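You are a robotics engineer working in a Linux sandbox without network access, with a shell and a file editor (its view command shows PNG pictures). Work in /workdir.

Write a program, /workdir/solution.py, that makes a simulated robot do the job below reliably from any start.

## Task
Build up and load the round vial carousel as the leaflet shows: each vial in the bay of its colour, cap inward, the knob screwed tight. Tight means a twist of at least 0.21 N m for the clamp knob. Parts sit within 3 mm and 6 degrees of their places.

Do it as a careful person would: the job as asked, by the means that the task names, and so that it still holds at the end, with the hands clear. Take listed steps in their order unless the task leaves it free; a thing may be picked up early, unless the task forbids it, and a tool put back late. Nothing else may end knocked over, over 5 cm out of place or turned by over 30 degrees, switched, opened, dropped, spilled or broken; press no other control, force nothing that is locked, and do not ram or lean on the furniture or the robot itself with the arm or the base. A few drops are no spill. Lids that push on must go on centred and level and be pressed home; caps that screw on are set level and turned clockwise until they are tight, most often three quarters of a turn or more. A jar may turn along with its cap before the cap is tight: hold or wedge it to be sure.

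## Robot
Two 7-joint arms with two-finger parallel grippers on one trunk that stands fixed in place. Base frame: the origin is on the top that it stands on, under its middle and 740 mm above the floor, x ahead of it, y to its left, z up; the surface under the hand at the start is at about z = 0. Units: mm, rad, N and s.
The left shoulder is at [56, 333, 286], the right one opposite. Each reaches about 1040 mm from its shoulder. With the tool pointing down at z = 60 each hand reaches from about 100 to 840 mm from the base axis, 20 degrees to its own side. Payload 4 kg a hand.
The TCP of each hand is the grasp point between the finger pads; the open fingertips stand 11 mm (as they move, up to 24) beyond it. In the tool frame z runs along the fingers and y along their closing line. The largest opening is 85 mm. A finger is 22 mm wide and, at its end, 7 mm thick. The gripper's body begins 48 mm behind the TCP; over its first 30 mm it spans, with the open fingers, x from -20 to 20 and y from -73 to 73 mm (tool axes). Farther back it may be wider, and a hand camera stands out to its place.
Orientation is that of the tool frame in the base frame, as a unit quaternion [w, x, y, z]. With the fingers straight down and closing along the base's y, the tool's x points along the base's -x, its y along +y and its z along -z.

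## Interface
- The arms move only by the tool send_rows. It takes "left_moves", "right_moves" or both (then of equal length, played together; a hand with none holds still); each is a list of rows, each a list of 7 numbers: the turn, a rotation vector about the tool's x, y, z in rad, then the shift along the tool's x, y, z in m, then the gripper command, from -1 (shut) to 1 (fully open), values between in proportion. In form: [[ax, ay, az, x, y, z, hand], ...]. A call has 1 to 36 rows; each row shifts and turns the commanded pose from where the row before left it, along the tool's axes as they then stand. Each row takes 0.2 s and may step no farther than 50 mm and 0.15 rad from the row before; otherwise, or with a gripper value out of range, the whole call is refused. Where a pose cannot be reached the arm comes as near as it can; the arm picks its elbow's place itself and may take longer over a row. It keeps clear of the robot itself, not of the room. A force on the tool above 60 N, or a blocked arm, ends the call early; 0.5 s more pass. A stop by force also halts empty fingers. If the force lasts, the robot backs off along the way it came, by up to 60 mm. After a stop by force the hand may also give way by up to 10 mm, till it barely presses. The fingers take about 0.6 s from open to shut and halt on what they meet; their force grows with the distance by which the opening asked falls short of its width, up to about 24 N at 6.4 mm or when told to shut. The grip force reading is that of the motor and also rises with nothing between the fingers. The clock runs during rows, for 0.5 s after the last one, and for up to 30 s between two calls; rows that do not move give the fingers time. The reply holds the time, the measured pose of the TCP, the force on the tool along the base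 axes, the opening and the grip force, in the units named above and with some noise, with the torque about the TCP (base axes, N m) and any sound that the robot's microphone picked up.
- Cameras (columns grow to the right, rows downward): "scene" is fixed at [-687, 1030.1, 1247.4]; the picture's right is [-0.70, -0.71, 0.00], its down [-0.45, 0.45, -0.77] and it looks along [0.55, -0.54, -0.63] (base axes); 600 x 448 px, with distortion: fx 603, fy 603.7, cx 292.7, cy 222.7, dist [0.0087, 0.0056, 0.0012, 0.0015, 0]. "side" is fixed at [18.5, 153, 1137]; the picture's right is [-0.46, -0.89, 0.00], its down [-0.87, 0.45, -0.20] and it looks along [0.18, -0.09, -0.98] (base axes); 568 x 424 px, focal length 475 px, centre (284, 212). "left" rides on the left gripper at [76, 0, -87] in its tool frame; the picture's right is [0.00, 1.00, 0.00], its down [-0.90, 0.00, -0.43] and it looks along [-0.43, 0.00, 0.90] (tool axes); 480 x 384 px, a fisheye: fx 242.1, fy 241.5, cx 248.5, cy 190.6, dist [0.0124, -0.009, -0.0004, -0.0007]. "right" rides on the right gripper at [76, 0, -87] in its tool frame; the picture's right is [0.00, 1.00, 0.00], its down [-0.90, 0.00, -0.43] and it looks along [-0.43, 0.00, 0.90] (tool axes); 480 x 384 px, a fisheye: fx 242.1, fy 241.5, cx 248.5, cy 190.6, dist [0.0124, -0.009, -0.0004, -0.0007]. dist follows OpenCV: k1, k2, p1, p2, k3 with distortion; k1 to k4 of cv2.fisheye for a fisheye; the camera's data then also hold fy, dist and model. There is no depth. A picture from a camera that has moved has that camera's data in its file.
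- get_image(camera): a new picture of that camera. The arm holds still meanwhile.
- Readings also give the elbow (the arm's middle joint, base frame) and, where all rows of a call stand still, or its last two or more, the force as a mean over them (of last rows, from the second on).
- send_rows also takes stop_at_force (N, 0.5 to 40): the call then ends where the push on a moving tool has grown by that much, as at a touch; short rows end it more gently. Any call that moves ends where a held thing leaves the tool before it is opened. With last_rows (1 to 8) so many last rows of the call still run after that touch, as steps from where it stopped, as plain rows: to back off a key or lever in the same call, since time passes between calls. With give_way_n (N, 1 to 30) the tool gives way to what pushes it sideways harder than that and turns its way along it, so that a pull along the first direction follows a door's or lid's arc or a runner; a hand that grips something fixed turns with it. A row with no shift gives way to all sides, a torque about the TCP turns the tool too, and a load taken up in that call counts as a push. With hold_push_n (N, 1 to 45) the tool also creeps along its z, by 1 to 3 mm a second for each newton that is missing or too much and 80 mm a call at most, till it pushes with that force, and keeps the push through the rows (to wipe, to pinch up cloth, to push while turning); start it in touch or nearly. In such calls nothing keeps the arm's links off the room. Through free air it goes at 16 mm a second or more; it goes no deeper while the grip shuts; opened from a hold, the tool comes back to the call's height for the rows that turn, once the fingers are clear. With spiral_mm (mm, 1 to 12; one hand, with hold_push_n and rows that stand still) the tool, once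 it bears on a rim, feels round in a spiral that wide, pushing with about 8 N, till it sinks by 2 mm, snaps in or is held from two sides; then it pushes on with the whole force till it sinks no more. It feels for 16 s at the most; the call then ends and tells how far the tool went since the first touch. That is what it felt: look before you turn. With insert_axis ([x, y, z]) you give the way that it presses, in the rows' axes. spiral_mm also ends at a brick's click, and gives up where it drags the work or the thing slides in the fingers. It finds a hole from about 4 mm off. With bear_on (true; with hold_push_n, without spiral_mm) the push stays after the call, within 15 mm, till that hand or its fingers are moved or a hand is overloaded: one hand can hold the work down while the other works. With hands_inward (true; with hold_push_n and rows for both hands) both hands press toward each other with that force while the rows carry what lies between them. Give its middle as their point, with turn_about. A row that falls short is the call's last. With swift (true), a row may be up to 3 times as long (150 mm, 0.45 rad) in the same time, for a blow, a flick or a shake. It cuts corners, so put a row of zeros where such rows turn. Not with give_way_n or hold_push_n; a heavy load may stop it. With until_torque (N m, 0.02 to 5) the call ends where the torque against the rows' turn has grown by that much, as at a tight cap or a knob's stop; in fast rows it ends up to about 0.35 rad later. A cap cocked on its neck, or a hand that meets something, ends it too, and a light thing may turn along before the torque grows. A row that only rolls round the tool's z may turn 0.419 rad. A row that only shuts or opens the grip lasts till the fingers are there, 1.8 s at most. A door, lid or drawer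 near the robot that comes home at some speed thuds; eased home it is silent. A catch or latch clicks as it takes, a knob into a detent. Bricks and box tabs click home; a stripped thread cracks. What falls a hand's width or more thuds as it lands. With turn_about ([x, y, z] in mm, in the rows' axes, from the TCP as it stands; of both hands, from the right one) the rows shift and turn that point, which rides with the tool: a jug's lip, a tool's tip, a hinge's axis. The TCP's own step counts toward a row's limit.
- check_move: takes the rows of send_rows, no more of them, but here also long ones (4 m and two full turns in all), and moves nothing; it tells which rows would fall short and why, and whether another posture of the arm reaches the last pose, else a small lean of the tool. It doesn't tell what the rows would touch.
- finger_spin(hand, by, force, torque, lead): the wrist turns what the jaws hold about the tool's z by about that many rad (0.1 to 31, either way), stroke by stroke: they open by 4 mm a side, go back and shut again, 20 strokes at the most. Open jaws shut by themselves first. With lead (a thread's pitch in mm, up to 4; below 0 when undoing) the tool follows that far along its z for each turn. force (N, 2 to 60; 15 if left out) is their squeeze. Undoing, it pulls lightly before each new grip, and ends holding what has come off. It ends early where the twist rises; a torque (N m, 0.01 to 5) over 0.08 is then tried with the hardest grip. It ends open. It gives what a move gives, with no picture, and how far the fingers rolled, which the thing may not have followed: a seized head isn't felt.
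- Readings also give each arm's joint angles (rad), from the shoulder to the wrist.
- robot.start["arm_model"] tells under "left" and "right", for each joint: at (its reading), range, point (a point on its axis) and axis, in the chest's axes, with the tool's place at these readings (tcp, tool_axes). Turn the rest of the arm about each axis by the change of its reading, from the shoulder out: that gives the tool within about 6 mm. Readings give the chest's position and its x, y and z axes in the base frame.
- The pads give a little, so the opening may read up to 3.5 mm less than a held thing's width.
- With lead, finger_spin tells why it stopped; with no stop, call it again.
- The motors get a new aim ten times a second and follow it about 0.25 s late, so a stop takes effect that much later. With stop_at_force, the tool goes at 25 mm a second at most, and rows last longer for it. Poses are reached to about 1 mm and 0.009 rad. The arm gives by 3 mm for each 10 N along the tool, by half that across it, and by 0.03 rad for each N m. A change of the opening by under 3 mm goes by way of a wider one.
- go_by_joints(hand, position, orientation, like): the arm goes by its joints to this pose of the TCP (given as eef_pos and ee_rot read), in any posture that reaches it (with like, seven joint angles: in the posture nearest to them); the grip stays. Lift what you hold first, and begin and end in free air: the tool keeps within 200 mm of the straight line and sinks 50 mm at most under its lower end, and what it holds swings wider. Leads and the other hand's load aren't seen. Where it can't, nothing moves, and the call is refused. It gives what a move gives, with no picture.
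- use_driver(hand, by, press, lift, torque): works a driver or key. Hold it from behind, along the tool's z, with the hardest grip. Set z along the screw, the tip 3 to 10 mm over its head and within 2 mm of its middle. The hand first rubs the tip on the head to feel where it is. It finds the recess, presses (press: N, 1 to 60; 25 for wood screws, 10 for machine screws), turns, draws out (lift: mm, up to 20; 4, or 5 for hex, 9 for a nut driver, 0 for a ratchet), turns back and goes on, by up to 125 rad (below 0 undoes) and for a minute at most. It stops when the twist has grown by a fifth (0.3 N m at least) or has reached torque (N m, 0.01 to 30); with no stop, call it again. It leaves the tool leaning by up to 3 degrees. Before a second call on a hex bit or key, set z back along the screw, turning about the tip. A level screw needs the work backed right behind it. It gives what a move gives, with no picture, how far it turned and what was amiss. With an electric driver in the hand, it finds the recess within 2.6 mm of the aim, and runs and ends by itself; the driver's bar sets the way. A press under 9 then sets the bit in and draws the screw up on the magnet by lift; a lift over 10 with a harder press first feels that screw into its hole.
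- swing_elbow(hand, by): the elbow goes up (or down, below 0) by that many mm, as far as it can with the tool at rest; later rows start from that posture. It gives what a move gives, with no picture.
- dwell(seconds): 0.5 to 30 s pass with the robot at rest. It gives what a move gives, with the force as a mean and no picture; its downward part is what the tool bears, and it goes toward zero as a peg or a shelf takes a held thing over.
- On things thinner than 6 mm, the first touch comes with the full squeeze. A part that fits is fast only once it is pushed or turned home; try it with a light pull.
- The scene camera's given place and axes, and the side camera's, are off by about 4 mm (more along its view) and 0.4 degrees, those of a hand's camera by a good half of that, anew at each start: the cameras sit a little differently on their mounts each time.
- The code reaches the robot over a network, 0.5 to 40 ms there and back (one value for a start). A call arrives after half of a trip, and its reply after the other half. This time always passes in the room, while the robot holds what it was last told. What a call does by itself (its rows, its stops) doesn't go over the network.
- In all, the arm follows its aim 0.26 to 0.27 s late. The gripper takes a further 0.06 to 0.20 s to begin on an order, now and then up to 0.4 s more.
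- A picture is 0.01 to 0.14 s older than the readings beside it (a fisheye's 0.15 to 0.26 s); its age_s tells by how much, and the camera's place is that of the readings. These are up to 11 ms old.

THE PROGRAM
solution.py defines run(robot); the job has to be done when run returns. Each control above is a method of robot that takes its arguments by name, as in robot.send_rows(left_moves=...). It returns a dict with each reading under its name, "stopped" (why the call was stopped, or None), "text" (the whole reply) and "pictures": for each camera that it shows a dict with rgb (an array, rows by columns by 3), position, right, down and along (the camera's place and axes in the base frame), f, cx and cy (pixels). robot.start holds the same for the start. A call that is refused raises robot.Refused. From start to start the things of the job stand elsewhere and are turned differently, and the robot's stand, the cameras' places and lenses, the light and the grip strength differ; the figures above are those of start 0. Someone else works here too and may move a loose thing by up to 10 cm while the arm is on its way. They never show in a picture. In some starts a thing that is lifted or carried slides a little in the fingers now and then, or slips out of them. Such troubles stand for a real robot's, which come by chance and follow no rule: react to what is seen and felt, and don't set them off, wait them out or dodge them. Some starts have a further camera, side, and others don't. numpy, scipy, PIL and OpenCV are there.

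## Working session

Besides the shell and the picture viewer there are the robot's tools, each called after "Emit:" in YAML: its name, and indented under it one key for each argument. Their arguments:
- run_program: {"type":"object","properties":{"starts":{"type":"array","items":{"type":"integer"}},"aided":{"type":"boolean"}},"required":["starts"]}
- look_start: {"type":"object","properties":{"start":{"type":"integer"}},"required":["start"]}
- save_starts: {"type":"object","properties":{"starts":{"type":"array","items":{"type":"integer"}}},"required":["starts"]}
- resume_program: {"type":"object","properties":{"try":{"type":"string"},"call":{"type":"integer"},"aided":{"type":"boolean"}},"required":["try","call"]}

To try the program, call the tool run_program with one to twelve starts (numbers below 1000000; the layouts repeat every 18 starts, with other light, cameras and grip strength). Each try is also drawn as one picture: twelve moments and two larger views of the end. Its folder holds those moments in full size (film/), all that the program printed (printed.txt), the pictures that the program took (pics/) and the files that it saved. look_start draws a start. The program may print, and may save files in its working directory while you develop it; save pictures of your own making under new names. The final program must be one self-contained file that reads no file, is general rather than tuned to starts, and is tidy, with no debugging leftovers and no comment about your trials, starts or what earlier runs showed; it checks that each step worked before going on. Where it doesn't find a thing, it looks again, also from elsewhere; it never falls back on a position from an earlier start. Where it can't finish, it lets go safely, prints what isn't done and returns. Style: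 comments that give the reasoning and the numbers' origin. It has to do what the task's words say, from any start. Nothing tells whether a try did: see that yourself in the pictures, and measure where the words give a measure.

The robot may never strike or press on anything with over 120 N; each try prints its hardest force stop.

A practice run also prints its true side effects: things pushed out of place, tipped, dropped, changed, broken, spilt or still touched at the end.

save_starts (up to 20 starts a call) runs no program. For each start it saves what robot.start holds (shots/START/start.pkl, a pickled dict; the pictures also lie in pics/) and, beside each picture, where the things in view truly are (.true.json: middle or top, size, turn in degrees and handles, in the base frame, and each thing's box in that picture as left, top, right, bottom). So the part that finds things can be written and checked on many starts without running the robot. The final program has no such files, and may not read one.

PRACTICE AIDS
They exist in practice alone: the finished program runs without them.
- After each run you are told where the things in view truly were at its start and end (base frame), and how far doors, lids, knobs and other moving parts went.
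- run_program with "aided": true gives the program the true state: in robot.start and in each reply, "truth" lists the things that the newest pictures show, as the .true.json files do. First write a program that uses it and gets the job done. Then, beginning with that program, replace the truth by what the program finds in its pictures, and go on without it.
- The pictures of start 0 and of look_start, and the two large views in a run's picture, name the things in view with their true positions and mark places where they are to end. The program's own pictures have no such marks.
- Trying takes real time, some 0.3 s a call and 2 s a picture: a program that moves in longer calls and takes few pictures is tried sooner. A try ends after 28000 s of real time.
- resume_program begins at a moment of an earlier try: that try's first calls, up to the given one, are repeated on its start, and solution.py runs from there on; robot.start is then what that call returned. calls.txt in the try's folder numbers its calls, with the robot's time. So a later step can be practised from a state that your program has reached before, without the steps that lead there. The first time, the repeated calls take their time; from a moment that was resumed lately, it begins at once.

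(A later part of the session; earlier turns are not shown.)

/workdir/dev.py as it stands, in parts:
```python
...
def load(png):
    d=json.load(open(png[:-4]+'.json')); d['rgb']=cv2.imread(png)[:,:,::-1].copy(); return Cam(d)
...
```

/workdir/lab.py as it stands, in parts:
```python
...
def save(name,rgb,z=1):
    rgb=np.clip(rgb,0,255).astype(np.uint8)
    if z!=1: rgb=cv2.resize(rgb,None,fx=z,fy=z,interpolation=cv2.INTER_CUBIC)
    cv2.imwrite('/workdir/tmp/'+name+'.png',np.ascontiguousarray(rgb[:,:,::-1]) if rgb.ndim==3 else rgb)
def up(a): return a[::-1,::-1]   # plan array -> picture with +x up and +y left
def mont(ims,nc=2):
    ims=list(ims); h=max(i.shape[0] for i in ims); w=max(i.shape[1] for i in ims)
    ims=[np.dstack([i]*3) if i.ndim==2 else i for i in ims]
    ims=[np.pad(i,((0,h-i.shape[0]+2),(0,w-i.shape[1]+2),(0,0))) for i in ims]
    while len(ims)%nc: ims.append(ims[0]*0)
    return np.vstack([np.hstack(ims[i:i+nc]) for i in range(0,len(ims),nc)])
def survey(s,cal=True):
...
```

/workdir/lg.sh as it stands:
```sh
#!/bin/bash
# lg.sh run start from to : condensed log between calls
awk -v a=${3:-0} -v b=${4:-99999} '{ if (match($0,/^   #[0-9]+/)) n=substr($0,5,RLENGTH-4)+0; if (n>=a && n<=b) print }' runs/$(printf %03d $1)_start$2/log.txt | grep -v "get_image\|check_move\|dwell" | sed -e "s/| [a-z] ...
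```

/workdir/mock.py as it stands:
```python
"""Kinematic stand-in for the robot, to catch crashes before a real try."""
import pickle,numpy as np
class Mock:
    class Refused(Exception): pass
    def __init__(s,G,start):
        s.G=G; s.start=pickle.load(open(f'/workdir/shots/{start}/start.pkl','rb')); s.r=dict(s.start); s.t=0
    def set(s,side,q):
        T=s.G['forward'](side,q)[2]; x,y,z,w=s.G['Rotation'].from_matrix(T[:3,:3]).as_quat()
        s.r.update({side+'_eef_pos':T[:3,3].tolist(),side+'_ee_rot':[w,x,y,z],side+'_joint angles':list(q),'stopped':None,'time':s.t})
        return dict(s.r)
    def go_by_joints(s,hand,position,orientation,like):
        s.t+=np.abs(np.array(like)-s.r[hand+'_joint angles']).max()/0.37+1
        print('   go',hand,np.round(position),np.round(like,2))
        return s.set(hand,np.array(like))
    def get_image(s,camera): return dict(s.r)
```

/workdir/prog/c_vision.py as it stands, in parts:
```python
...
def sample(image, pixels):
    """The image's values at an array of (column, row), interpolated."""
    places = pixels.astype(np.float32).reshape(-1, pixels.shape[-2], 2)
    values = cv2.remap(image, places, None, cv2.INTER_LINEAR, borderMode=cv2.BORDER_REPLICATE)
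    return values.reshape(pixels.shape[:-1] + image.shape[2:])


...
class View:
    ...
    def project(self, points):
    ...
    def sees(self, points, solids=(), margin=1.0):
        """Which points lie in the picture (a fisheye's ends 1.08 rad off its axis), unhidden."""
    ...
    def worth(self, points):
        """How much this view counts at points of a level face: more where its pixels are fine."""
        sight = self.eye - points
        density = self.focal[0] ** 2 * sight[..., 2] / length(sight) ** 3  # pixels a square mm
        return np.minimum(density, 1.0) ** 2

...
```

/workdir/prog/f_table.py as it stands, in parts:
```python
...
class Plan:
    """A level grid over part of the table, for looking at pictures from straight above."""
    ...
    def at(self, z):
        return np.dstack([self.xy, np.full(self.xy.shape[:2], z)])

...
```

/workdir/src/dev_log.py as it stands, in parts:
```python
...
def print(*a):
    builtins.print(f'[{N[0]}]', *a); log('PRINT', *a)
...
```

Emit:
run_program:
  starts: [3,12,5]
  aided: true

```text
start 3: the program ran to its end; ended at 2672 s after 1100 calls; force stops 0; side effects: none; picture: runs/020_start3/film.png
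truly, at the start (base frame, mm): bay fin middle [233.0, 406.0, 22.0], turned -90.0 degrees; bay fin middle [267.0, 406.0, 22.0], turned -90.0 degrees; bay fin middle [301.0, 406.0, 22.0], turned -90.0 degrees; bay fin middle [335.0, 406.0, 22.0], turned -90.0 degrees; bay fin middle [369.0, 406.0, 22.0], turned -90.0 degrees; bay fin middle [403.0, 406.0, 22.0], turned -90.0 degrees; bay fin middle [437.0, 406.0, 22.0], turned -90.0 degrees; bay fin middle [471.0, 406.0, 22.0], turned -90.0 degrees; end stop middle [83.0, 63.0, 17.0], turned -48.0 degrees; end stop middle [44.0, 198.0, 17.0], turned 113.0 degrees; end stop middle [617.0, 399.0, 17.0], turned -92.0 degrees; end stop middle [452.0, 311.0, 17.0], turned -119.0 degrees; orange cap vial middle [337.0, -190.0, 27.0], turned 170.0 degrees; purple cap vial middle [237.0, -172.0, 27.0], turned -10.0 degrees; teal cap vial middle [386.0, -199.0, 27.0], turned 170.0 degrees; pink cap vial middle [286.0, -181.0, 27.0], turned -10.0 degrees
truly, at the end (base frame, mm): bay fin middle [250.0, 140.0, 38.0], turned -177.0 degrees; bay fin middle [311.0, 211.0, 38.0], turned 94.0 degrees; bay fin middle [255.0, 74.0, 38.0], turned -176.0 degrees; bay fin middle [378.0, 214.0, 38.0], turned 94.0 degrees; bay fin middle [324.0, 13.0, 38.0], turned -86.0 degrees; bay fin middle [391.0, 17.0, 38.0], turned -86.0 degrees; bay fin middle [452.0, 86.0, 38.0], turned 4.0 degrees; bay fin middle [448.0, 152.0, 38.0], turned 4.0 degrees; end stop middle [222.0, 105.0, 38.0], turned -177.0 degrees; end stop middle [359.0, -17.0, 38.0], turned 93.0 degrees; end stop middle [481.0, 121.0, 38.0], turned -177.0 degrees; end stop middle [344.0, 243.0, 38.0], turned -86.0 degrees; orange cap vial middle [357.0, 24.0, 39.0], turned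 4.0 degrees; purple cap vial middle [441.0, 119.0, 39.0], turned -86.0 degrees; teal cap vial middle [346.0, 203.0, 39.0], turned -176.0 degrees; pink cap vial middle [260.0, 109.0, 39.0], turned -87.0 degrees
[456] Trouble: the left arm did not arrive: stopped (left hand): the held thing left the tool; the commanded pose is now the measured one
[732] Trouble: the knob is no longer in its place
[765] Trouble: the knob was not caught by the fingers
[840] Trouble: the knob would not go in
[897] Trouble: the knob has not come tight: the grip shut on nothing
[980] Trouble: the knob would not go in
[1028] Trouble: the knob has not come tight: the grip shut on nothing
[1100] The carousel is loaded and its knob is tight.
calls 1100 robot time 2672 real 4531

start 12: the program ran to its end; ended at 1794 s after 819 calls; force stops 0; side effects: ds leaflet was pushed out of place; picture: runs/020_start12/film.png
truly, at the start (base frame, mm): bay fin middle [220.0, 737.0, 22.0], turned -92.0 degrees; bay fin middle [254.0, 735.0, 22.0], turned -92.0 degrees; bay fin middle [288.0, 734.0, 22.0], turned -92.0 degrees; bay fin middle [322.0, 733.0, 22.0], turned -92.0 degrees; bay fin middle [356.0, 731.0, 22.0], turned -92.0 degrees; bay fin middle [390.0, 730.0, 22.0], turned -92.0 degrees; bay fin middle [424.0, 729.0, 22.0], turned -92.0 degrees; bay fin middle [458.0, 727.0, 22.0], turned -92.0 degrees; end stop middle [84.0, 757.0, 17.0], turned 42.0 degrees; end stop middle [184.0, 451.0, 17.0], turned -177.0 degrees; end stop middle [163.0, 615.0, 17.0], turned 180.0 degrees; end stop middle [226.0, 654.0, 17.0], turned 95.0 degrees; orange cap vial middle [245.0, 124.0, 27.0], turned 165.0 degrees; purple cap vial middle [146.0, 150.0, 27.0], turned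 -15.0 degrees; teal cap vial middle [293.0, 111.0, 27.0], turned 165.0 degrees; pink cap vial middle [195.0, 137.0, 27.0], turned -15.0 degrees
truly, at the end (base frame, mm): bay fin middle [448.0, 502.0, 38.0], turned 3.0 degrees; bay fin middle [380.0, 564.0, 38.0], turned 93.0 degrees; bay fin middle [254.0, 424.0, 38.0], turned -177.0 degrees; bay fin middle [313.0, 560.0, 38.0], turned 93.0 degrees; bay fin middle [322.0, 363.0, 38.0], turned -87.0 degrees; bay fin middle [390.0, 366.0, 38.0], turned -87.0 degrees; bay fin middle [452.0, 434.0, 38.0], turned 3.0 degrees; bay fin middle [251.0, 492.0, 38.0], turned -177.0 degrees; end stop middle [358.0, 333.0, 38.0], turned 93.0 degrees; end stop middle [221.0, 457.0, 38.0], turned 3.0 degrees; end stop middle [481.0, 470.0, 38.0], turned 3.0 degrees; end stop middle [345.0, 593.0, 38.0], turned -87.0 degrees; orange cap vial middle [355.0, 372.0, 39.0], turned 3.0 degrees; purple cap vial middle [442.0, 467.0, 39.0], turned 93.0 degrees; teal cap vial middle [347.0, 554.0, 39.0], turned 3.0 degrees; pink cap vial middle [261.0, 458.0, 39.0], turned 93.0 degrees
[241] Trouble: the fin at the teal bay would not go in
[445] Trouble: the end stop was not caught by the fingers
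[819] The carousel is loaded and its knob is tight.
calls 819 robot time 1794 real 2719

start 5: the program ran to its end; ended at 1824 s after 682 calls; force stops 0; side effects: none; picture: runs/020_start5/film.png
truly, at the start (base frame, mm): bay fin middle [205.0, 345.0, 22.0], turned -92.0 degrees; bay fin middle [239.0, 344.0, 22.0], turned -92.0 degrees; bay fin middle [273.0, 343.0, 22.0], turned -92.0 degrees; bay fin middle [307.0, 341.0, 22.0], turned -92.0 degrees; bay fin middle [341.0, 340.0, 22.0], turned -92.0 degrees; bay fin middle [375.0, 339.0, 22.0], turned -92.0 degrees; bay fin middle [409.0, 338.0, 22.0], turned -92.0 degrees; bay fin middle [443.0, 337.0, 22.0], turned -92.0 degrees; end stop middle [162.0, 134.0, 17.0], turned -6.0 degrees; end stop middle [564.0, 325.0, 17.0], turned 42.0 degrees; end stop middle [451.0, 232.0, 17.0], turned -91.0 degrees; end stop middle [534.0, 277.0, 17.0], turned -89.0 degrees; orange cap vial middle [341.0, -221.0, 27.0], turned -172.0 degrees; purple cap vial middle [240.0, -235.0, 27.0], turned 8.0 degrees; teal cap vial middle [391.0, -215.0, 27.0], turned -172.0 degrees; pink cap vial middle [289.0, -228.0, 27.0], turned 8.0 degrees
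truly, at the end (base frame, mm): bay fin middle [205.0, 345.0, 22.0], turned -92.0 degrees; bay fin middle [239.0, 344.0, 22.0], turned -92.0 degrees; bay fin middle [307.0, 341.0, 22.0], turned -92.0 degrees; bay fin middle [341.0, 340.0, 22.0], turned -92.0 degrees; bay fin middle [385.0, -35.0, 38.0], turned -90.0 degrees; bay fin middle [451.0, 30.0, 38.0], turned 0.0 degrees; bay fin middle [649.0, 191.0, 5.0], turned 8.0 degrees; end stop middle [162.0, 134.0, 17.0], turned -6.0 degrees; end stop middle [563.0, 327.0, 17.0], turned 41.0 degrees; end stop middle [451.0, 232.0, 17.0], turned -91.0 degrees; end stop middle [534.0, 277.0, 17.0], turned -89.0 degrees; orange cap vial middle [341.0, -221.0, 27.0], turned -172.0 degrees; purple cap vial middle [240.0, -235.0, 27.0], turned 8.0 degrees; teal cap vial middle [391.0, -215.0, 27.0], turned -172.0 degrees; pink cap vial middle [289.0, -228.0, 27.0], turned 8.0 degrees; square hub middle [156.0, 9.0, 10.0], turned 171.0 degrees
[116] Trouble: the left arm did not arrive: stopped (left hand): the held thing left the tool; the commanded pose is now the measured one
[154] Trouble: the left arm did not arrive: stopped (left hand): the held thing left the tool; the commanded pose is now the measured one
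[155] Trouble: the fin has slipped
[347] Trouble: the fin was not caught by the fingers
[382] Trouble: the fin was not caught by the fingers
[416] Trouble: the fin was not caught by the fingers
[451] Trouble: the fin was not caught by the fingers
[485] Trouble: the fin was not caught by the fingers
[519] Trouble: the fin was not caught by the fingers
[553] Trouble: the fin was not caught by the fingers
[587] Trouble: the fin was not caught by the fingers
[622] Trouble: the fin was not caught by the fingers
[657] Trouble: the fin was not caught by the fingers
[681] Trouble: the fin at the purple bay could not be put in its place
[682] Not done: fin at the purple bay, fin at the orange bay, fin at the teal bay, fin at the teal bay, fin at the pink bay, fin at the pink bay, end stop at the purple bay, end stop at the teal bay, end stop at the pink bay, end stop at the orange bay, purple vial, teal vial, pink vial, orange vial, collar, spider, knob.
calls 682 robot time 1824 real 2368
```

```bash
cd /workdir; ls runs/020_start12; grep -n "STATE\|PRINT\|FALLEN" runs/020_start12/log.txt | cut -c1-210
```

```text
calls.txt
film
film.png
log.txt
pics
printed.txt
shots.pkl
solution.py
states.pkl
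41:STATE 39 t75 Move(fin[390.6 729.4   5.  -91.9] left G(w3 [ 2.   0.  37.1] z[ 0.  0. -1.]) cost 0.4 -> fin at the orange bay)
85:STATE 68 t146 Move(fin[424.6 727.7   5.  -92.4] left G(w3 [ 2.   0.  37.1] z[ 0.  0. -1.]) cost 0.4 -> fin at the purple bay)
128:STATE 96 t202 Move(fin[220.7 736.3   5.  -92.4] left G(w3 [ 2.   0.  37.1] z[ 0.  0. -1.]) cost 0.5 -> fin at the purple bay)
169:STATE 122 t246 Move(fin[356.7 730.8   5.  -93. ] left G(w3 [ 2.   0.  37.1] z[ 0.  0. -1.]) cost 0.9 -> fin at the orange bay)
222:STATE 160 t312 Move(fin[254.5 734.9   5.  -92.1] left G(w3 [ 2.   0.  37.1] z[ 0.  0. -1.]) cost 0.5 -> fin at the teal bay)
268:STATE 191 t365 Move(fin[322.7 731.9   5.  -92.5] left G(w3 [ 2.   0.  37.1] z[ 0.  0. -1.]) cost 0.3 -> fin at the teal bay)
342:PRINT Trouble: the fin at the teal bay would not go in
353:STATE 248 t471 Move(fin[437.6 272.5   0.   90. ] left G(w3 [ 2.   0.  37.1] z[ 0.  0. -1.]) cost 0.0 -> fin at the teal bay)
393:STATE 275 t519 Move(fin[458.4 726.7   5.  -92.4] left G(w3 [-1.   0.  38.8] z[ 0.2  0.  -1. ]) cost 0.4 -> fin at the pink bay)
438:STATE 305 t567 Move(fin[288.  733.8   5.  -91.9] left G(w3 [-1.   0.  38.8] z[ 0.2  0.  -1. ]) cost 0.7 -> fin at the pink bay)
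498:STATE 348 t644 Move(end stop[226.1 653.8   0.    4.5] left G(w12 [ 0.   0.  37.3] z[ 0.  0. -1.]) cost 0.0 -> end stop at the teal bay)
537:STATE 374 t692 Move(end stop[163.7 615.2   0.   89.6] left G(w12 [ 0.   0.  37.3] z[ 0.  0. -1.]) cost 0.0 -> end stop at the purple bay)
577:STATE 401 t738 Move(end stop[ 84.  757.6   0.  132.4] left G(w12 [ 0.   0.  37.3] z[ 0.  0. -1.]) cost 0.0 -> end stop at the orange bay)
625:STATE 434 t798 Move(end stop[184.4 451.7   0.   92.6] left G(w12 [ 7.6 -0.  35.2] z[-0.5  0.  -0.9]) cost 3.4 -> [387.7 122.8   0.    0. ])
642:PRINT Trouble: the end stop was not caught by the fingers
672:FALLEN end stop[184.6 451.2  -0.   93. ] middle [184.6 451.2  16.5] truth ('end stop', [184.0, 451.0, 17.0], -177.0, 0)
673:STATE 469 t894 Move(end stop[184.6 451.2  -0.   93. ] left G(w12 [-7.4 -0.  35.2] z[-0.5  0.  -0.9]) cost 3.6 -> [387.4 123.    0.   90. ])
698:STATE 487 t934 Move(end stop[387.4 123.    0.   90. ] left G(w12 [-6.   0.  39.7] z[ 0.4  0.  -0.9]) cost 0.8 -> end stop at the pink bay)
754:STATE 526 t1005 Move(teal vial[ 293.2  111.2   12.  -103.5] left G(w30 [-7.  0. 33.] z[ 0.  0. -1.]) cost 1.4 -> teal vial)
796:STATE 555 t1056 Move(orange vial[ 245.   123.7   12.  -104.9] left G(w30 [-7.  0. 33.] z[ 0.  0. -1.]) cost 1.4 -> orange vial)
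837:STATE 583 t1114 Move(pink vial[ 194.9  137.3   12.  -104.8] left G(w30 [-4.1 -0.  34.8] z[-0.2  0.  -1. ]) cost 2.1 -> pink vial)
880:STATE 613 t1166 Move(purple vial[ 147.1  150.3   12.  -105.5] right G(w30 [-4.1  0.  34.8] z[-0.2  0.  -1. ]) cost 0.4 -> [ 293.2  111.2   12.  -103.5])
907:STATE 633 t1200 Move(purple vial[ 293.2  111.2   12.  -103.5] left G(w30 [-7.  0. 33.] z[ 0.  0. -1.]) cost 0.3 -> purple vial)
968:STATE 679 t1295 Move(collar[355.4 246.6   0.   56.8] left G(w36 [ 0.  0. 27.] z[ 0.  0. -1.]) cost 0.0 -> collar)
1017:STATE 716 t1393 Move(spider[483.3 159.6   0.   82.2] left G(w30 [ 0.  0. 28.] z[ 0.  0. -1.]) cost 0.0 -> spider)
1066:STATE 753 t1471 Move(knob[ 81.9 430.    0.   27.1] left G(w31.5 [ 5.8  5.8 33.5] z[-0.4 -0.4 -0.8]) cost 1.8 -> [363.6 146.9   0.    0. ])
1092:STATE 772 t1511 Move(knob[363.6 146.9   0.    0. ] left G(w31.5 [ 0.   0.  31.4] z[ 0.  0. -1.]) cost 0.0 -> knob)
1152:PRINT The carousel is loaded and its knob is tight.
```

View /workdir/runs/020_start12/film.png

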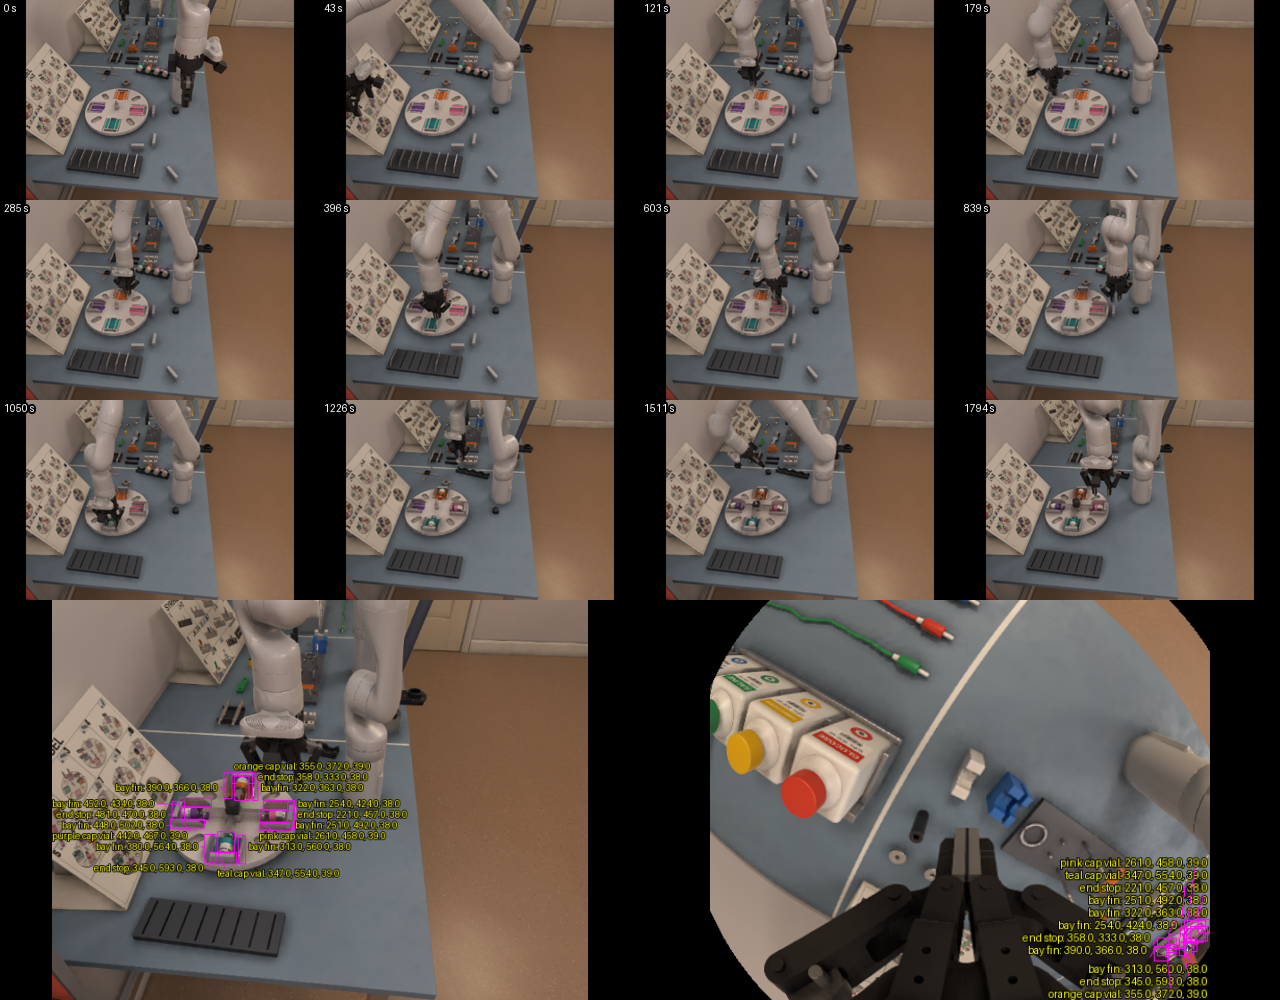

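```bash
cd /workdir; ls runs/020_start12/film; python3 - <<'EOF'
import cv2,glob,numpy as np
F=sorted(glob.glob('runs/020_start12/film/*.png'))
ims=[cv2.imread(f)[:220,60:380] for f in F[:12]]
cv2.imwrite('tmp/a.png',np.vstack([np.hstack(ims[i:i+4]) for i in (0,4,8)]))
EOF
W=170 ./lg.sh 20 12 0 40
```

```text
00_0s.png
01_43s.png
02_121s.png
03_179s.png
04_285s.png
05_396s.png
06_603s.png
07_839s.png
08_1050s.png
09_1226s.png
10_1511s.png
11_1794s.png
 #1 t2 go p[208. 584. 257.9] F[-0.1 0.2 -0.3] T[ 0. -1. 2.] w85.2 g0.0
 #2 t4 go p[465.2 240.9 228.1] F[0.6 1.1 0. ] T[ 2. 0. -3.] w85.4 g0.0
 #5 t10 go p[415. 184.4 236.2] F[ 0.7 -1. -0.7] T[-4. 0. -1.] w85.4 g0.1
 #8 t14 go p[350.9 393.2 133.7] F[0.2 0.1 0.2] T[-4. 0. 4.] w85.4 g0.0
 #11 t22 go p[206.4 340.6 229. ] F[-0.2 0.9 0.2] T[1. 1. 3.] w85.4 g0.1
 #14 t26 go p[141.5 138.3 236.5] F[-0.5 1.2 -0.2] T[-2. 4. 1.] w85.4 g0.1
 #17 t32 go p[ 441.5 -261.9 255.9] F[ 0.6 0.3 -0.5] T[0. 4. 3.] w85.4 g0.0
 #18 t36 go p[ 207.7 -584.6 257.4] F[-0.6 0.3 -0.3] T[2. 1. 1.] w85.4 g0.1
 #19 t39 go p[378.5 452.4 148. ] F[-0.6 0.4 0.4] T[-1. -1. -3.] w85.2 g0.0
 #22 t43 go p[532.1 663.7 236.3] F[-0.2 0. 0.2] T[ 3. 0. -1.] w85.2 g0.0
 #25 t58 go p[408.4 742.9 236.5] F[-0.6 -0.1 -0.6] T[-1. -1. 1.] w85.2 g0.0
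 #28 t62 go p[352.5 491.6 148.6] F[-0.1 -0.2 0.1] T[ 0. 4. -4.] w85.2 g0.0
 #31 t66 go p[143.3 567.7 236.7] F[0.1 0.3 0.4] T[ 0. -1. 3.] w85.2 g0.0
 #34 t69 go p[143. 797.4 236.2] F[ 0.6 0.5 -0.7] T[ 0. -2. -3.] w85.2 g0.1
 #37 t74 go p[326.9 474.1 148.2] F[ 0.3 -0.1 -0.5] T[ 2. -4. -2.] w85.2 g0.1
STOCK 21 leaflet[529. 502.9 0. 3.8] rack[339.2 731.2 0. 87.7] fin[458.4 726.7 5. -92.4] fin[424.6 727.7 5. -92.4] fin[390.6 729.4 5. -91.9] fin[356.7 730.8 5. -93. ] fin[
STATE 39 t75 Move(fin[390.6 729.4 5. -91.9] left G(w3 [ 2. 0. 37.1] z[ 0. 0. -1.]) cost 0.4 -> fin at the orange bay)
> close_on left fin[390.6 729.4 5. -91.9] G(w3 [ 2. 0. 37.1] z[ 0. 0. -1.])
 #40 t101 {L3} p[326.8 474.2 148. ] F[-0.6 -0.2 -0.3] T[1. 1. 2.] w16.9 g0.1
```

View /workdir/tmp/a.png

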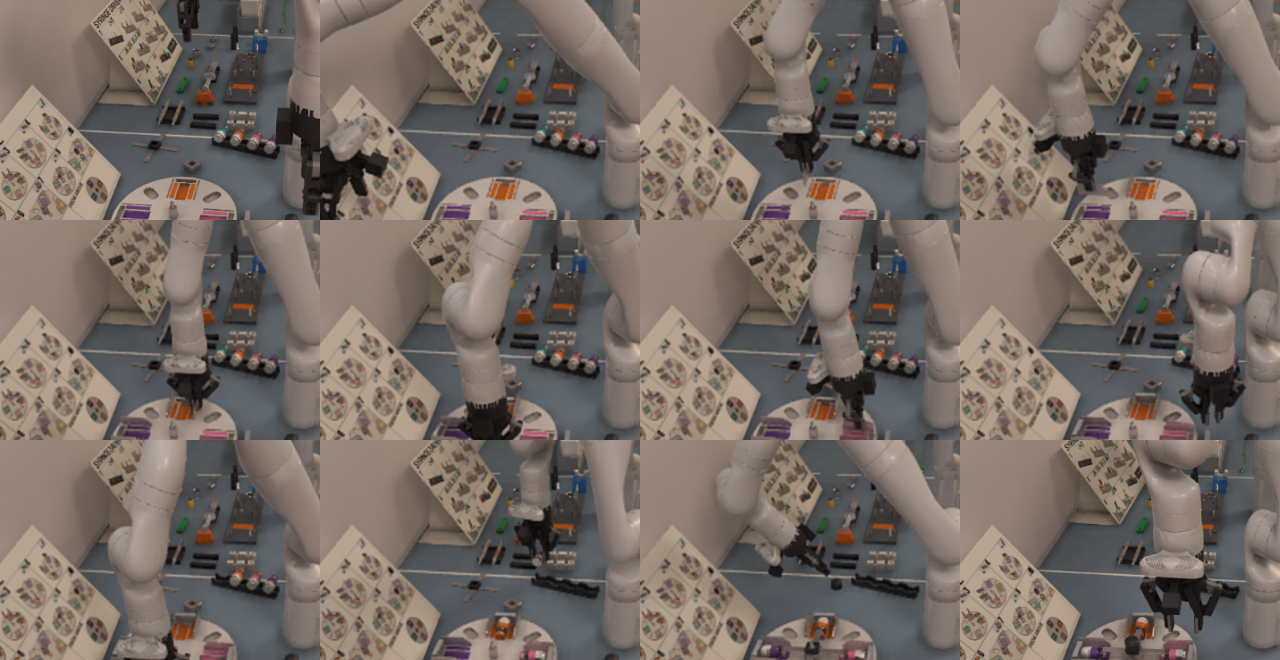

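```bash
cd /workdir; W=190 ./lg.sh 20 12 772 820; python3 - <<'EOF'
import json,glob
for s in (12,3,0):
    seen=set()
    for f in glob.glob(f'shots/{s}/pics/*.true.json'):
        d=json.load(open(f)); print(s,f,list(d.keys()),set(t['name'] for t in d['things']))
EOF
```

```text
 #772 t1511 {L3} p[397.3 179.5 92.7] F[-0.9 0.4 -0.5] T[-2. -4. -2.] w45.5 g0.1
STATE 772 t1511 Move(knob[363.6 146.9 0. 0. ] left G(w31.5 [ 0. 0. 31.4] z[ 0. 0. -1.]) cost 0.0 -> knob)
> close_on left knob[363.6 146.9 0. 0. ] G(w31.5 [ 0. 0. 31.4] z[ 0. 0. -1.])
 #773 t1522 go p[363.2 146.9 101.2] F[-1.4 -0.1 0.1] T[-3. 0. -2.] w45.5 g0.0
< locate knob [363.6 146.9 0. 0. ] = ([362.7 146.6 0. 5.6] 0.68)
 #777 t1525 {L5} p[361.2 147.2 53.5] F[-0.9 -0.4 0.7] T[ 1. 0. -2.] w45.5 g0.1
< locate knob [363.6 146.9 0. 0. ] = ([362.8 146.7 -0. -6.4] 0.74)
> reach_in left G(w31.5 [ 0. 0. 31.4] z[ 0. 0. -1.]) [362.8 146.7 31.4 173.6]~180 11.29
 #780 t1528 {L6, f6} p[362.9 145.6 32.1] F[ 0.2 -0.3 0.5] T[ 0. 0. -2.] w45.5 g0.0
 #781 t1529 {L3} p[362.9 145.4 33. ] F[0.3 0.5 0.7] T[ 2. 1. -3.] w32.0 g35.5
 #782 t1530 {L3} p[363.1 146.7 44. ] F[0.1 0.6 0.1] T[ 1. -3. -3.] w32.0 g35.9
 #783 t1532 {L5} p[361.7 147.2 98.3] F[ 0.2 -0.7 -0.6] T[ 1. -2. 4.] w32.0 g35.6
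> fit left knob
 #784 t1553 go p[354.2 461.9 185.2] F[ 0.7 0.6 -0.6] T[-1. -5. -1.] w32.0 g35.8
 #785 t1555 go p[353.5 462.4 124.5] F[-0.3 -0.6 -0.7] T[ 1. 2. -1.] w32.0 g36.3
 see_disc True [353.4 462. 0. 0.9]
> lower left knob 0
 #788 t1556 {L1} p[353.6 462.3 124.9] F[-0.7 0.3 -0.2] T[-1. -1. 3.] w32.0 g36.0
 #789 t1557 {L1, f5} p[353.4 462.5 120.7] F[0.8 0.5 0.1] T[-1. 2. 0.] w32.0 g35.7
 #790 t1560 {L13, f3.5} p[353.5 461.7 110.1] F[0.2 0.7 0.8] T[2. 3. 0.] w32.0 g35.6 | row 10 TOUCH
 #791 t1561 {L6, push4.0} p[353.1 462.3 105.1] F[0. 2.7 0. ] T[1. 1. 0.] w31.4 g34.9 
 #792 t1563 {L6, push7.0} p[353.1 462.3 105.1] F[-2.9 2.1 4. ] T[2. 3. 2.] w31.4 g35.8 
< lower = True
> screw_on left
 #793 t1565 {R3} p[ 208. -584.6 257.8] F[-0.2 -0.2 -0.2] T[-3. 0. -3.] w0.0 g28.7
 #794 t1568 go p[ 610.8 -283. 210.8] F[-0.1 0.2 -1. ] T[-2. 2. 2.] w0.0 g28.9
 #795 t1572 go p[417.8 337.7 101.6] F[-0.3 0.3 -1.2] T[ 1. -1. -2.] w0.0 g29.4
 #796 t1575 {R13, f4} p[418.1 337.4 56.3] F[-0.5 0.1 -0.1] T[ 0. -2. 1.] w0.0 g26.2 | row 13 TOUCH
 #797 t1577 {R6, push15, 'bear_on': True} p[419. 338. 56.2] F[-2.5 -5.1 15.3] T[-7. 12. 10.] w0.0 g25.9 
 #798 t1644 finger_spin {'by': 25, 'force': 20, 'torque': 0.33, 'lead': 1.25} p[351.7 462.1 101.7] F[-0.7 -0.4 0.3] T[ 0. 1. -1.] w47.4 g0.1 | fingers rolled: 17.977 | strokes: 6
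 #799 t1705 finger_spin {'by': 25, 'force': 20, 'torque': 0.33, 'lead': 1.25} p[350.6 463.1 100.1] F[ 0. -0.3 0. ] T[ 0. -2. -2.] w47.4 g0.1 | fingers rolled: 13.963 | strokes: 5
 #800 t1746 finger_spin {'by': 25, 'force': 20, 'torque': 0.33, 'lead': 1.25} p[351.5 463. 100.6] F[-0.1 -0.2 0.5] T[-1. 0. -3.] w47.4 g0.1 | fingers rolled: 5.603 | strokes: 4 | stopped: th
 #801 t1748 {R6} p[417. 337.8 87.1] F[ 0.9 -0.1 0.1] T[ 0. -3. -2.] w0.0 g28.6
> let_go left
 #802 t1749 {L3} p[351.4 463. 100.4] F[-0.3 -1.2 -0.5] T[5. 5. 2.] w39.6 g0.0
 #803 t1750 {L5} p[351.8 463.5 125.4] F[-0.1 -0.1 0.6] T[-5. -1. -1.] w39.6 g0.1
 #804 t1752 {L3} p[349.4 463.2 169.3] F[-0.6 0.2 0.7] T[ 0. -2. -4.] w39.6 g0.0
 #805 t1755 go p[ 611.4 -285.8 209.6] F[0.4 0.2 0.9] T[ 1. 1. -2.] w0.0 g29.1
 #806 t1758 go p[ 207.9 -584.1 257.5] F[ 0.1 0. -0.4] T[-1. 0. 3.] w0.0 g28.8
> inspect 
 #807 t1770 go p[351.5 462.6 150.9] F[ 0.4 0.7 -0.6] T[ 2. 3. -1.] w39.6 g0.1
 #810 t1781 go p[354. 459.8 150.3] F[-0.8 -0.1 -0.4] T[-3. 1. 0.] w39.6 g0.2
 #813 t1785 go p[354.9 461.3 150.7] F[ 0.2 -0.5 0.7] T[ 4. 6. -1.] w39.6 g0.1
 #816 t1790 go p[353.7 463.9 150.8] F[ 1.1 -0.2 0.7] T[ 1. -2. -2.] w39.6 g0.1
 see_disc True [352.1 462.7 0. 2.7]
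 #819 t1794 go p[207.7 584.4 257.4] F[-0.3 -0.5 -0.3] T[1. 0. 2.] w39.6 g0.1
PRINT The carousel is loaded and its knob is tight.
12 shots/12/pics/000_side.true.json ['time_s', 'things'] {'bay fin', 'end stop', 'pink cap vial', 'orange cap vial', 'teal cap vial', 'purple cap vial'}
12 shots/12/pics/000_scene.true.json ['time_s', 'things'] {'bay fin', 'end stop', 'pink cap vial', 'orange cap vial', 'teal cap vial', 'purple cap vial'}
12 shots/12/pics/000_right.true.json ['time_s', 'things'] {'bay fin', 'end stop', 'pink cap vial', 'orange cap vial', 'teal cap vial', 'purple cap vial'}
12 shots/12/pics/000_left.true.json ['time_s', 'things'] {'bay fin', 'end stop', 'pink cap vial', 'orange cap vial', 'teal cap vial', 'purple cap vial'}
3 shots/3/pics/000_side.true.json ['time_s', 'things'] {'bay fin', 'end stop', 'pink cap vial', 'orange cap vial', 'teal cap vial', 'purple cap vial'}
3 shots/3/pics/000_scene.true.json ['time_s', 'things'] {'bay fin', 'end stop', 'pink cap vial', 'orange cap vial', 'teal cap vial', 'purple cap vial'}
3 shots/3/pics/000_right.true.json ['time_s', 'things'] {'bay fin', 'end stop', 'pink cap vial', 'orange cap vial', 'teal cap vial', 'purple cap vial'}
3 shots/3/pics/000_left.true.json ['time_s', 'things'] {'bay fin', 'end stop', 'pink cap vial', 'orange cap vial', 'teal cap vial', 'purple cap vial'}
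0 shots/0/pics/000_side.true.json ['time_s', 'things'] {'bay fin', 'end stop', 'pink cap vial', 'orange cap vial', 'teal cap vial', 'purple cap vial'}
0 shots/0/pics/000_scene.true.json ['time_s', 'things'] {'bay fin', 'end stop', 'pink cap vial', 'orange cap vial', 'teal cap vial', 'purple cap vial'}
0 shots/0/pics/000_right.true.json ['time_s', 'things'] {'bay fin', 'end stop', 'pink cap vial', 'orange cap vial', 'teal cap vial', 'purple cap vial'}
0 shots/0/pics/000_left.true.json ['time_s', 'things'] {'bay fin', 'end stop', 'pink cap vial', 'orange cap vial', 'teal cap vial', 'purple cap vial'}
```

```bash
cd /workdir; cat > t26.py <<'EOF'
from lab import *
ims=[]
for s in (12,3,5,15):
    V,disc,d=survey(s); V=V['right']+V['left']; plan=Plan((-100,800),(-900,900),2.0); top=plan.at(0); acc=0;tot=1e-6
    for v in V:
        w=(v.worth(top)*v.sees(top))[...,None]**2; acc=acc+w*sample(v.image,v.project(top)); tot=tot+w*1
    im=np.clip(acc/(tot-1e-6+1e-18),0,255).astype(np.uint8); im=np.ascontiguousarray(up(im))
    for y in range(-800,900,200): cv2.putText(im,str(y),(int((900-y)/2)-10,445),0,0.4,(255,255,0),1)
    for x in range(0,800,200): cv2.putText(im,str(x),(2,int((800-x)/2)),0,0.4,(255,255,0),1)
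    ims.append(im)
save('a',mont(ims,2))
EOF
python3 t26.py
```

```text
(no output)
```

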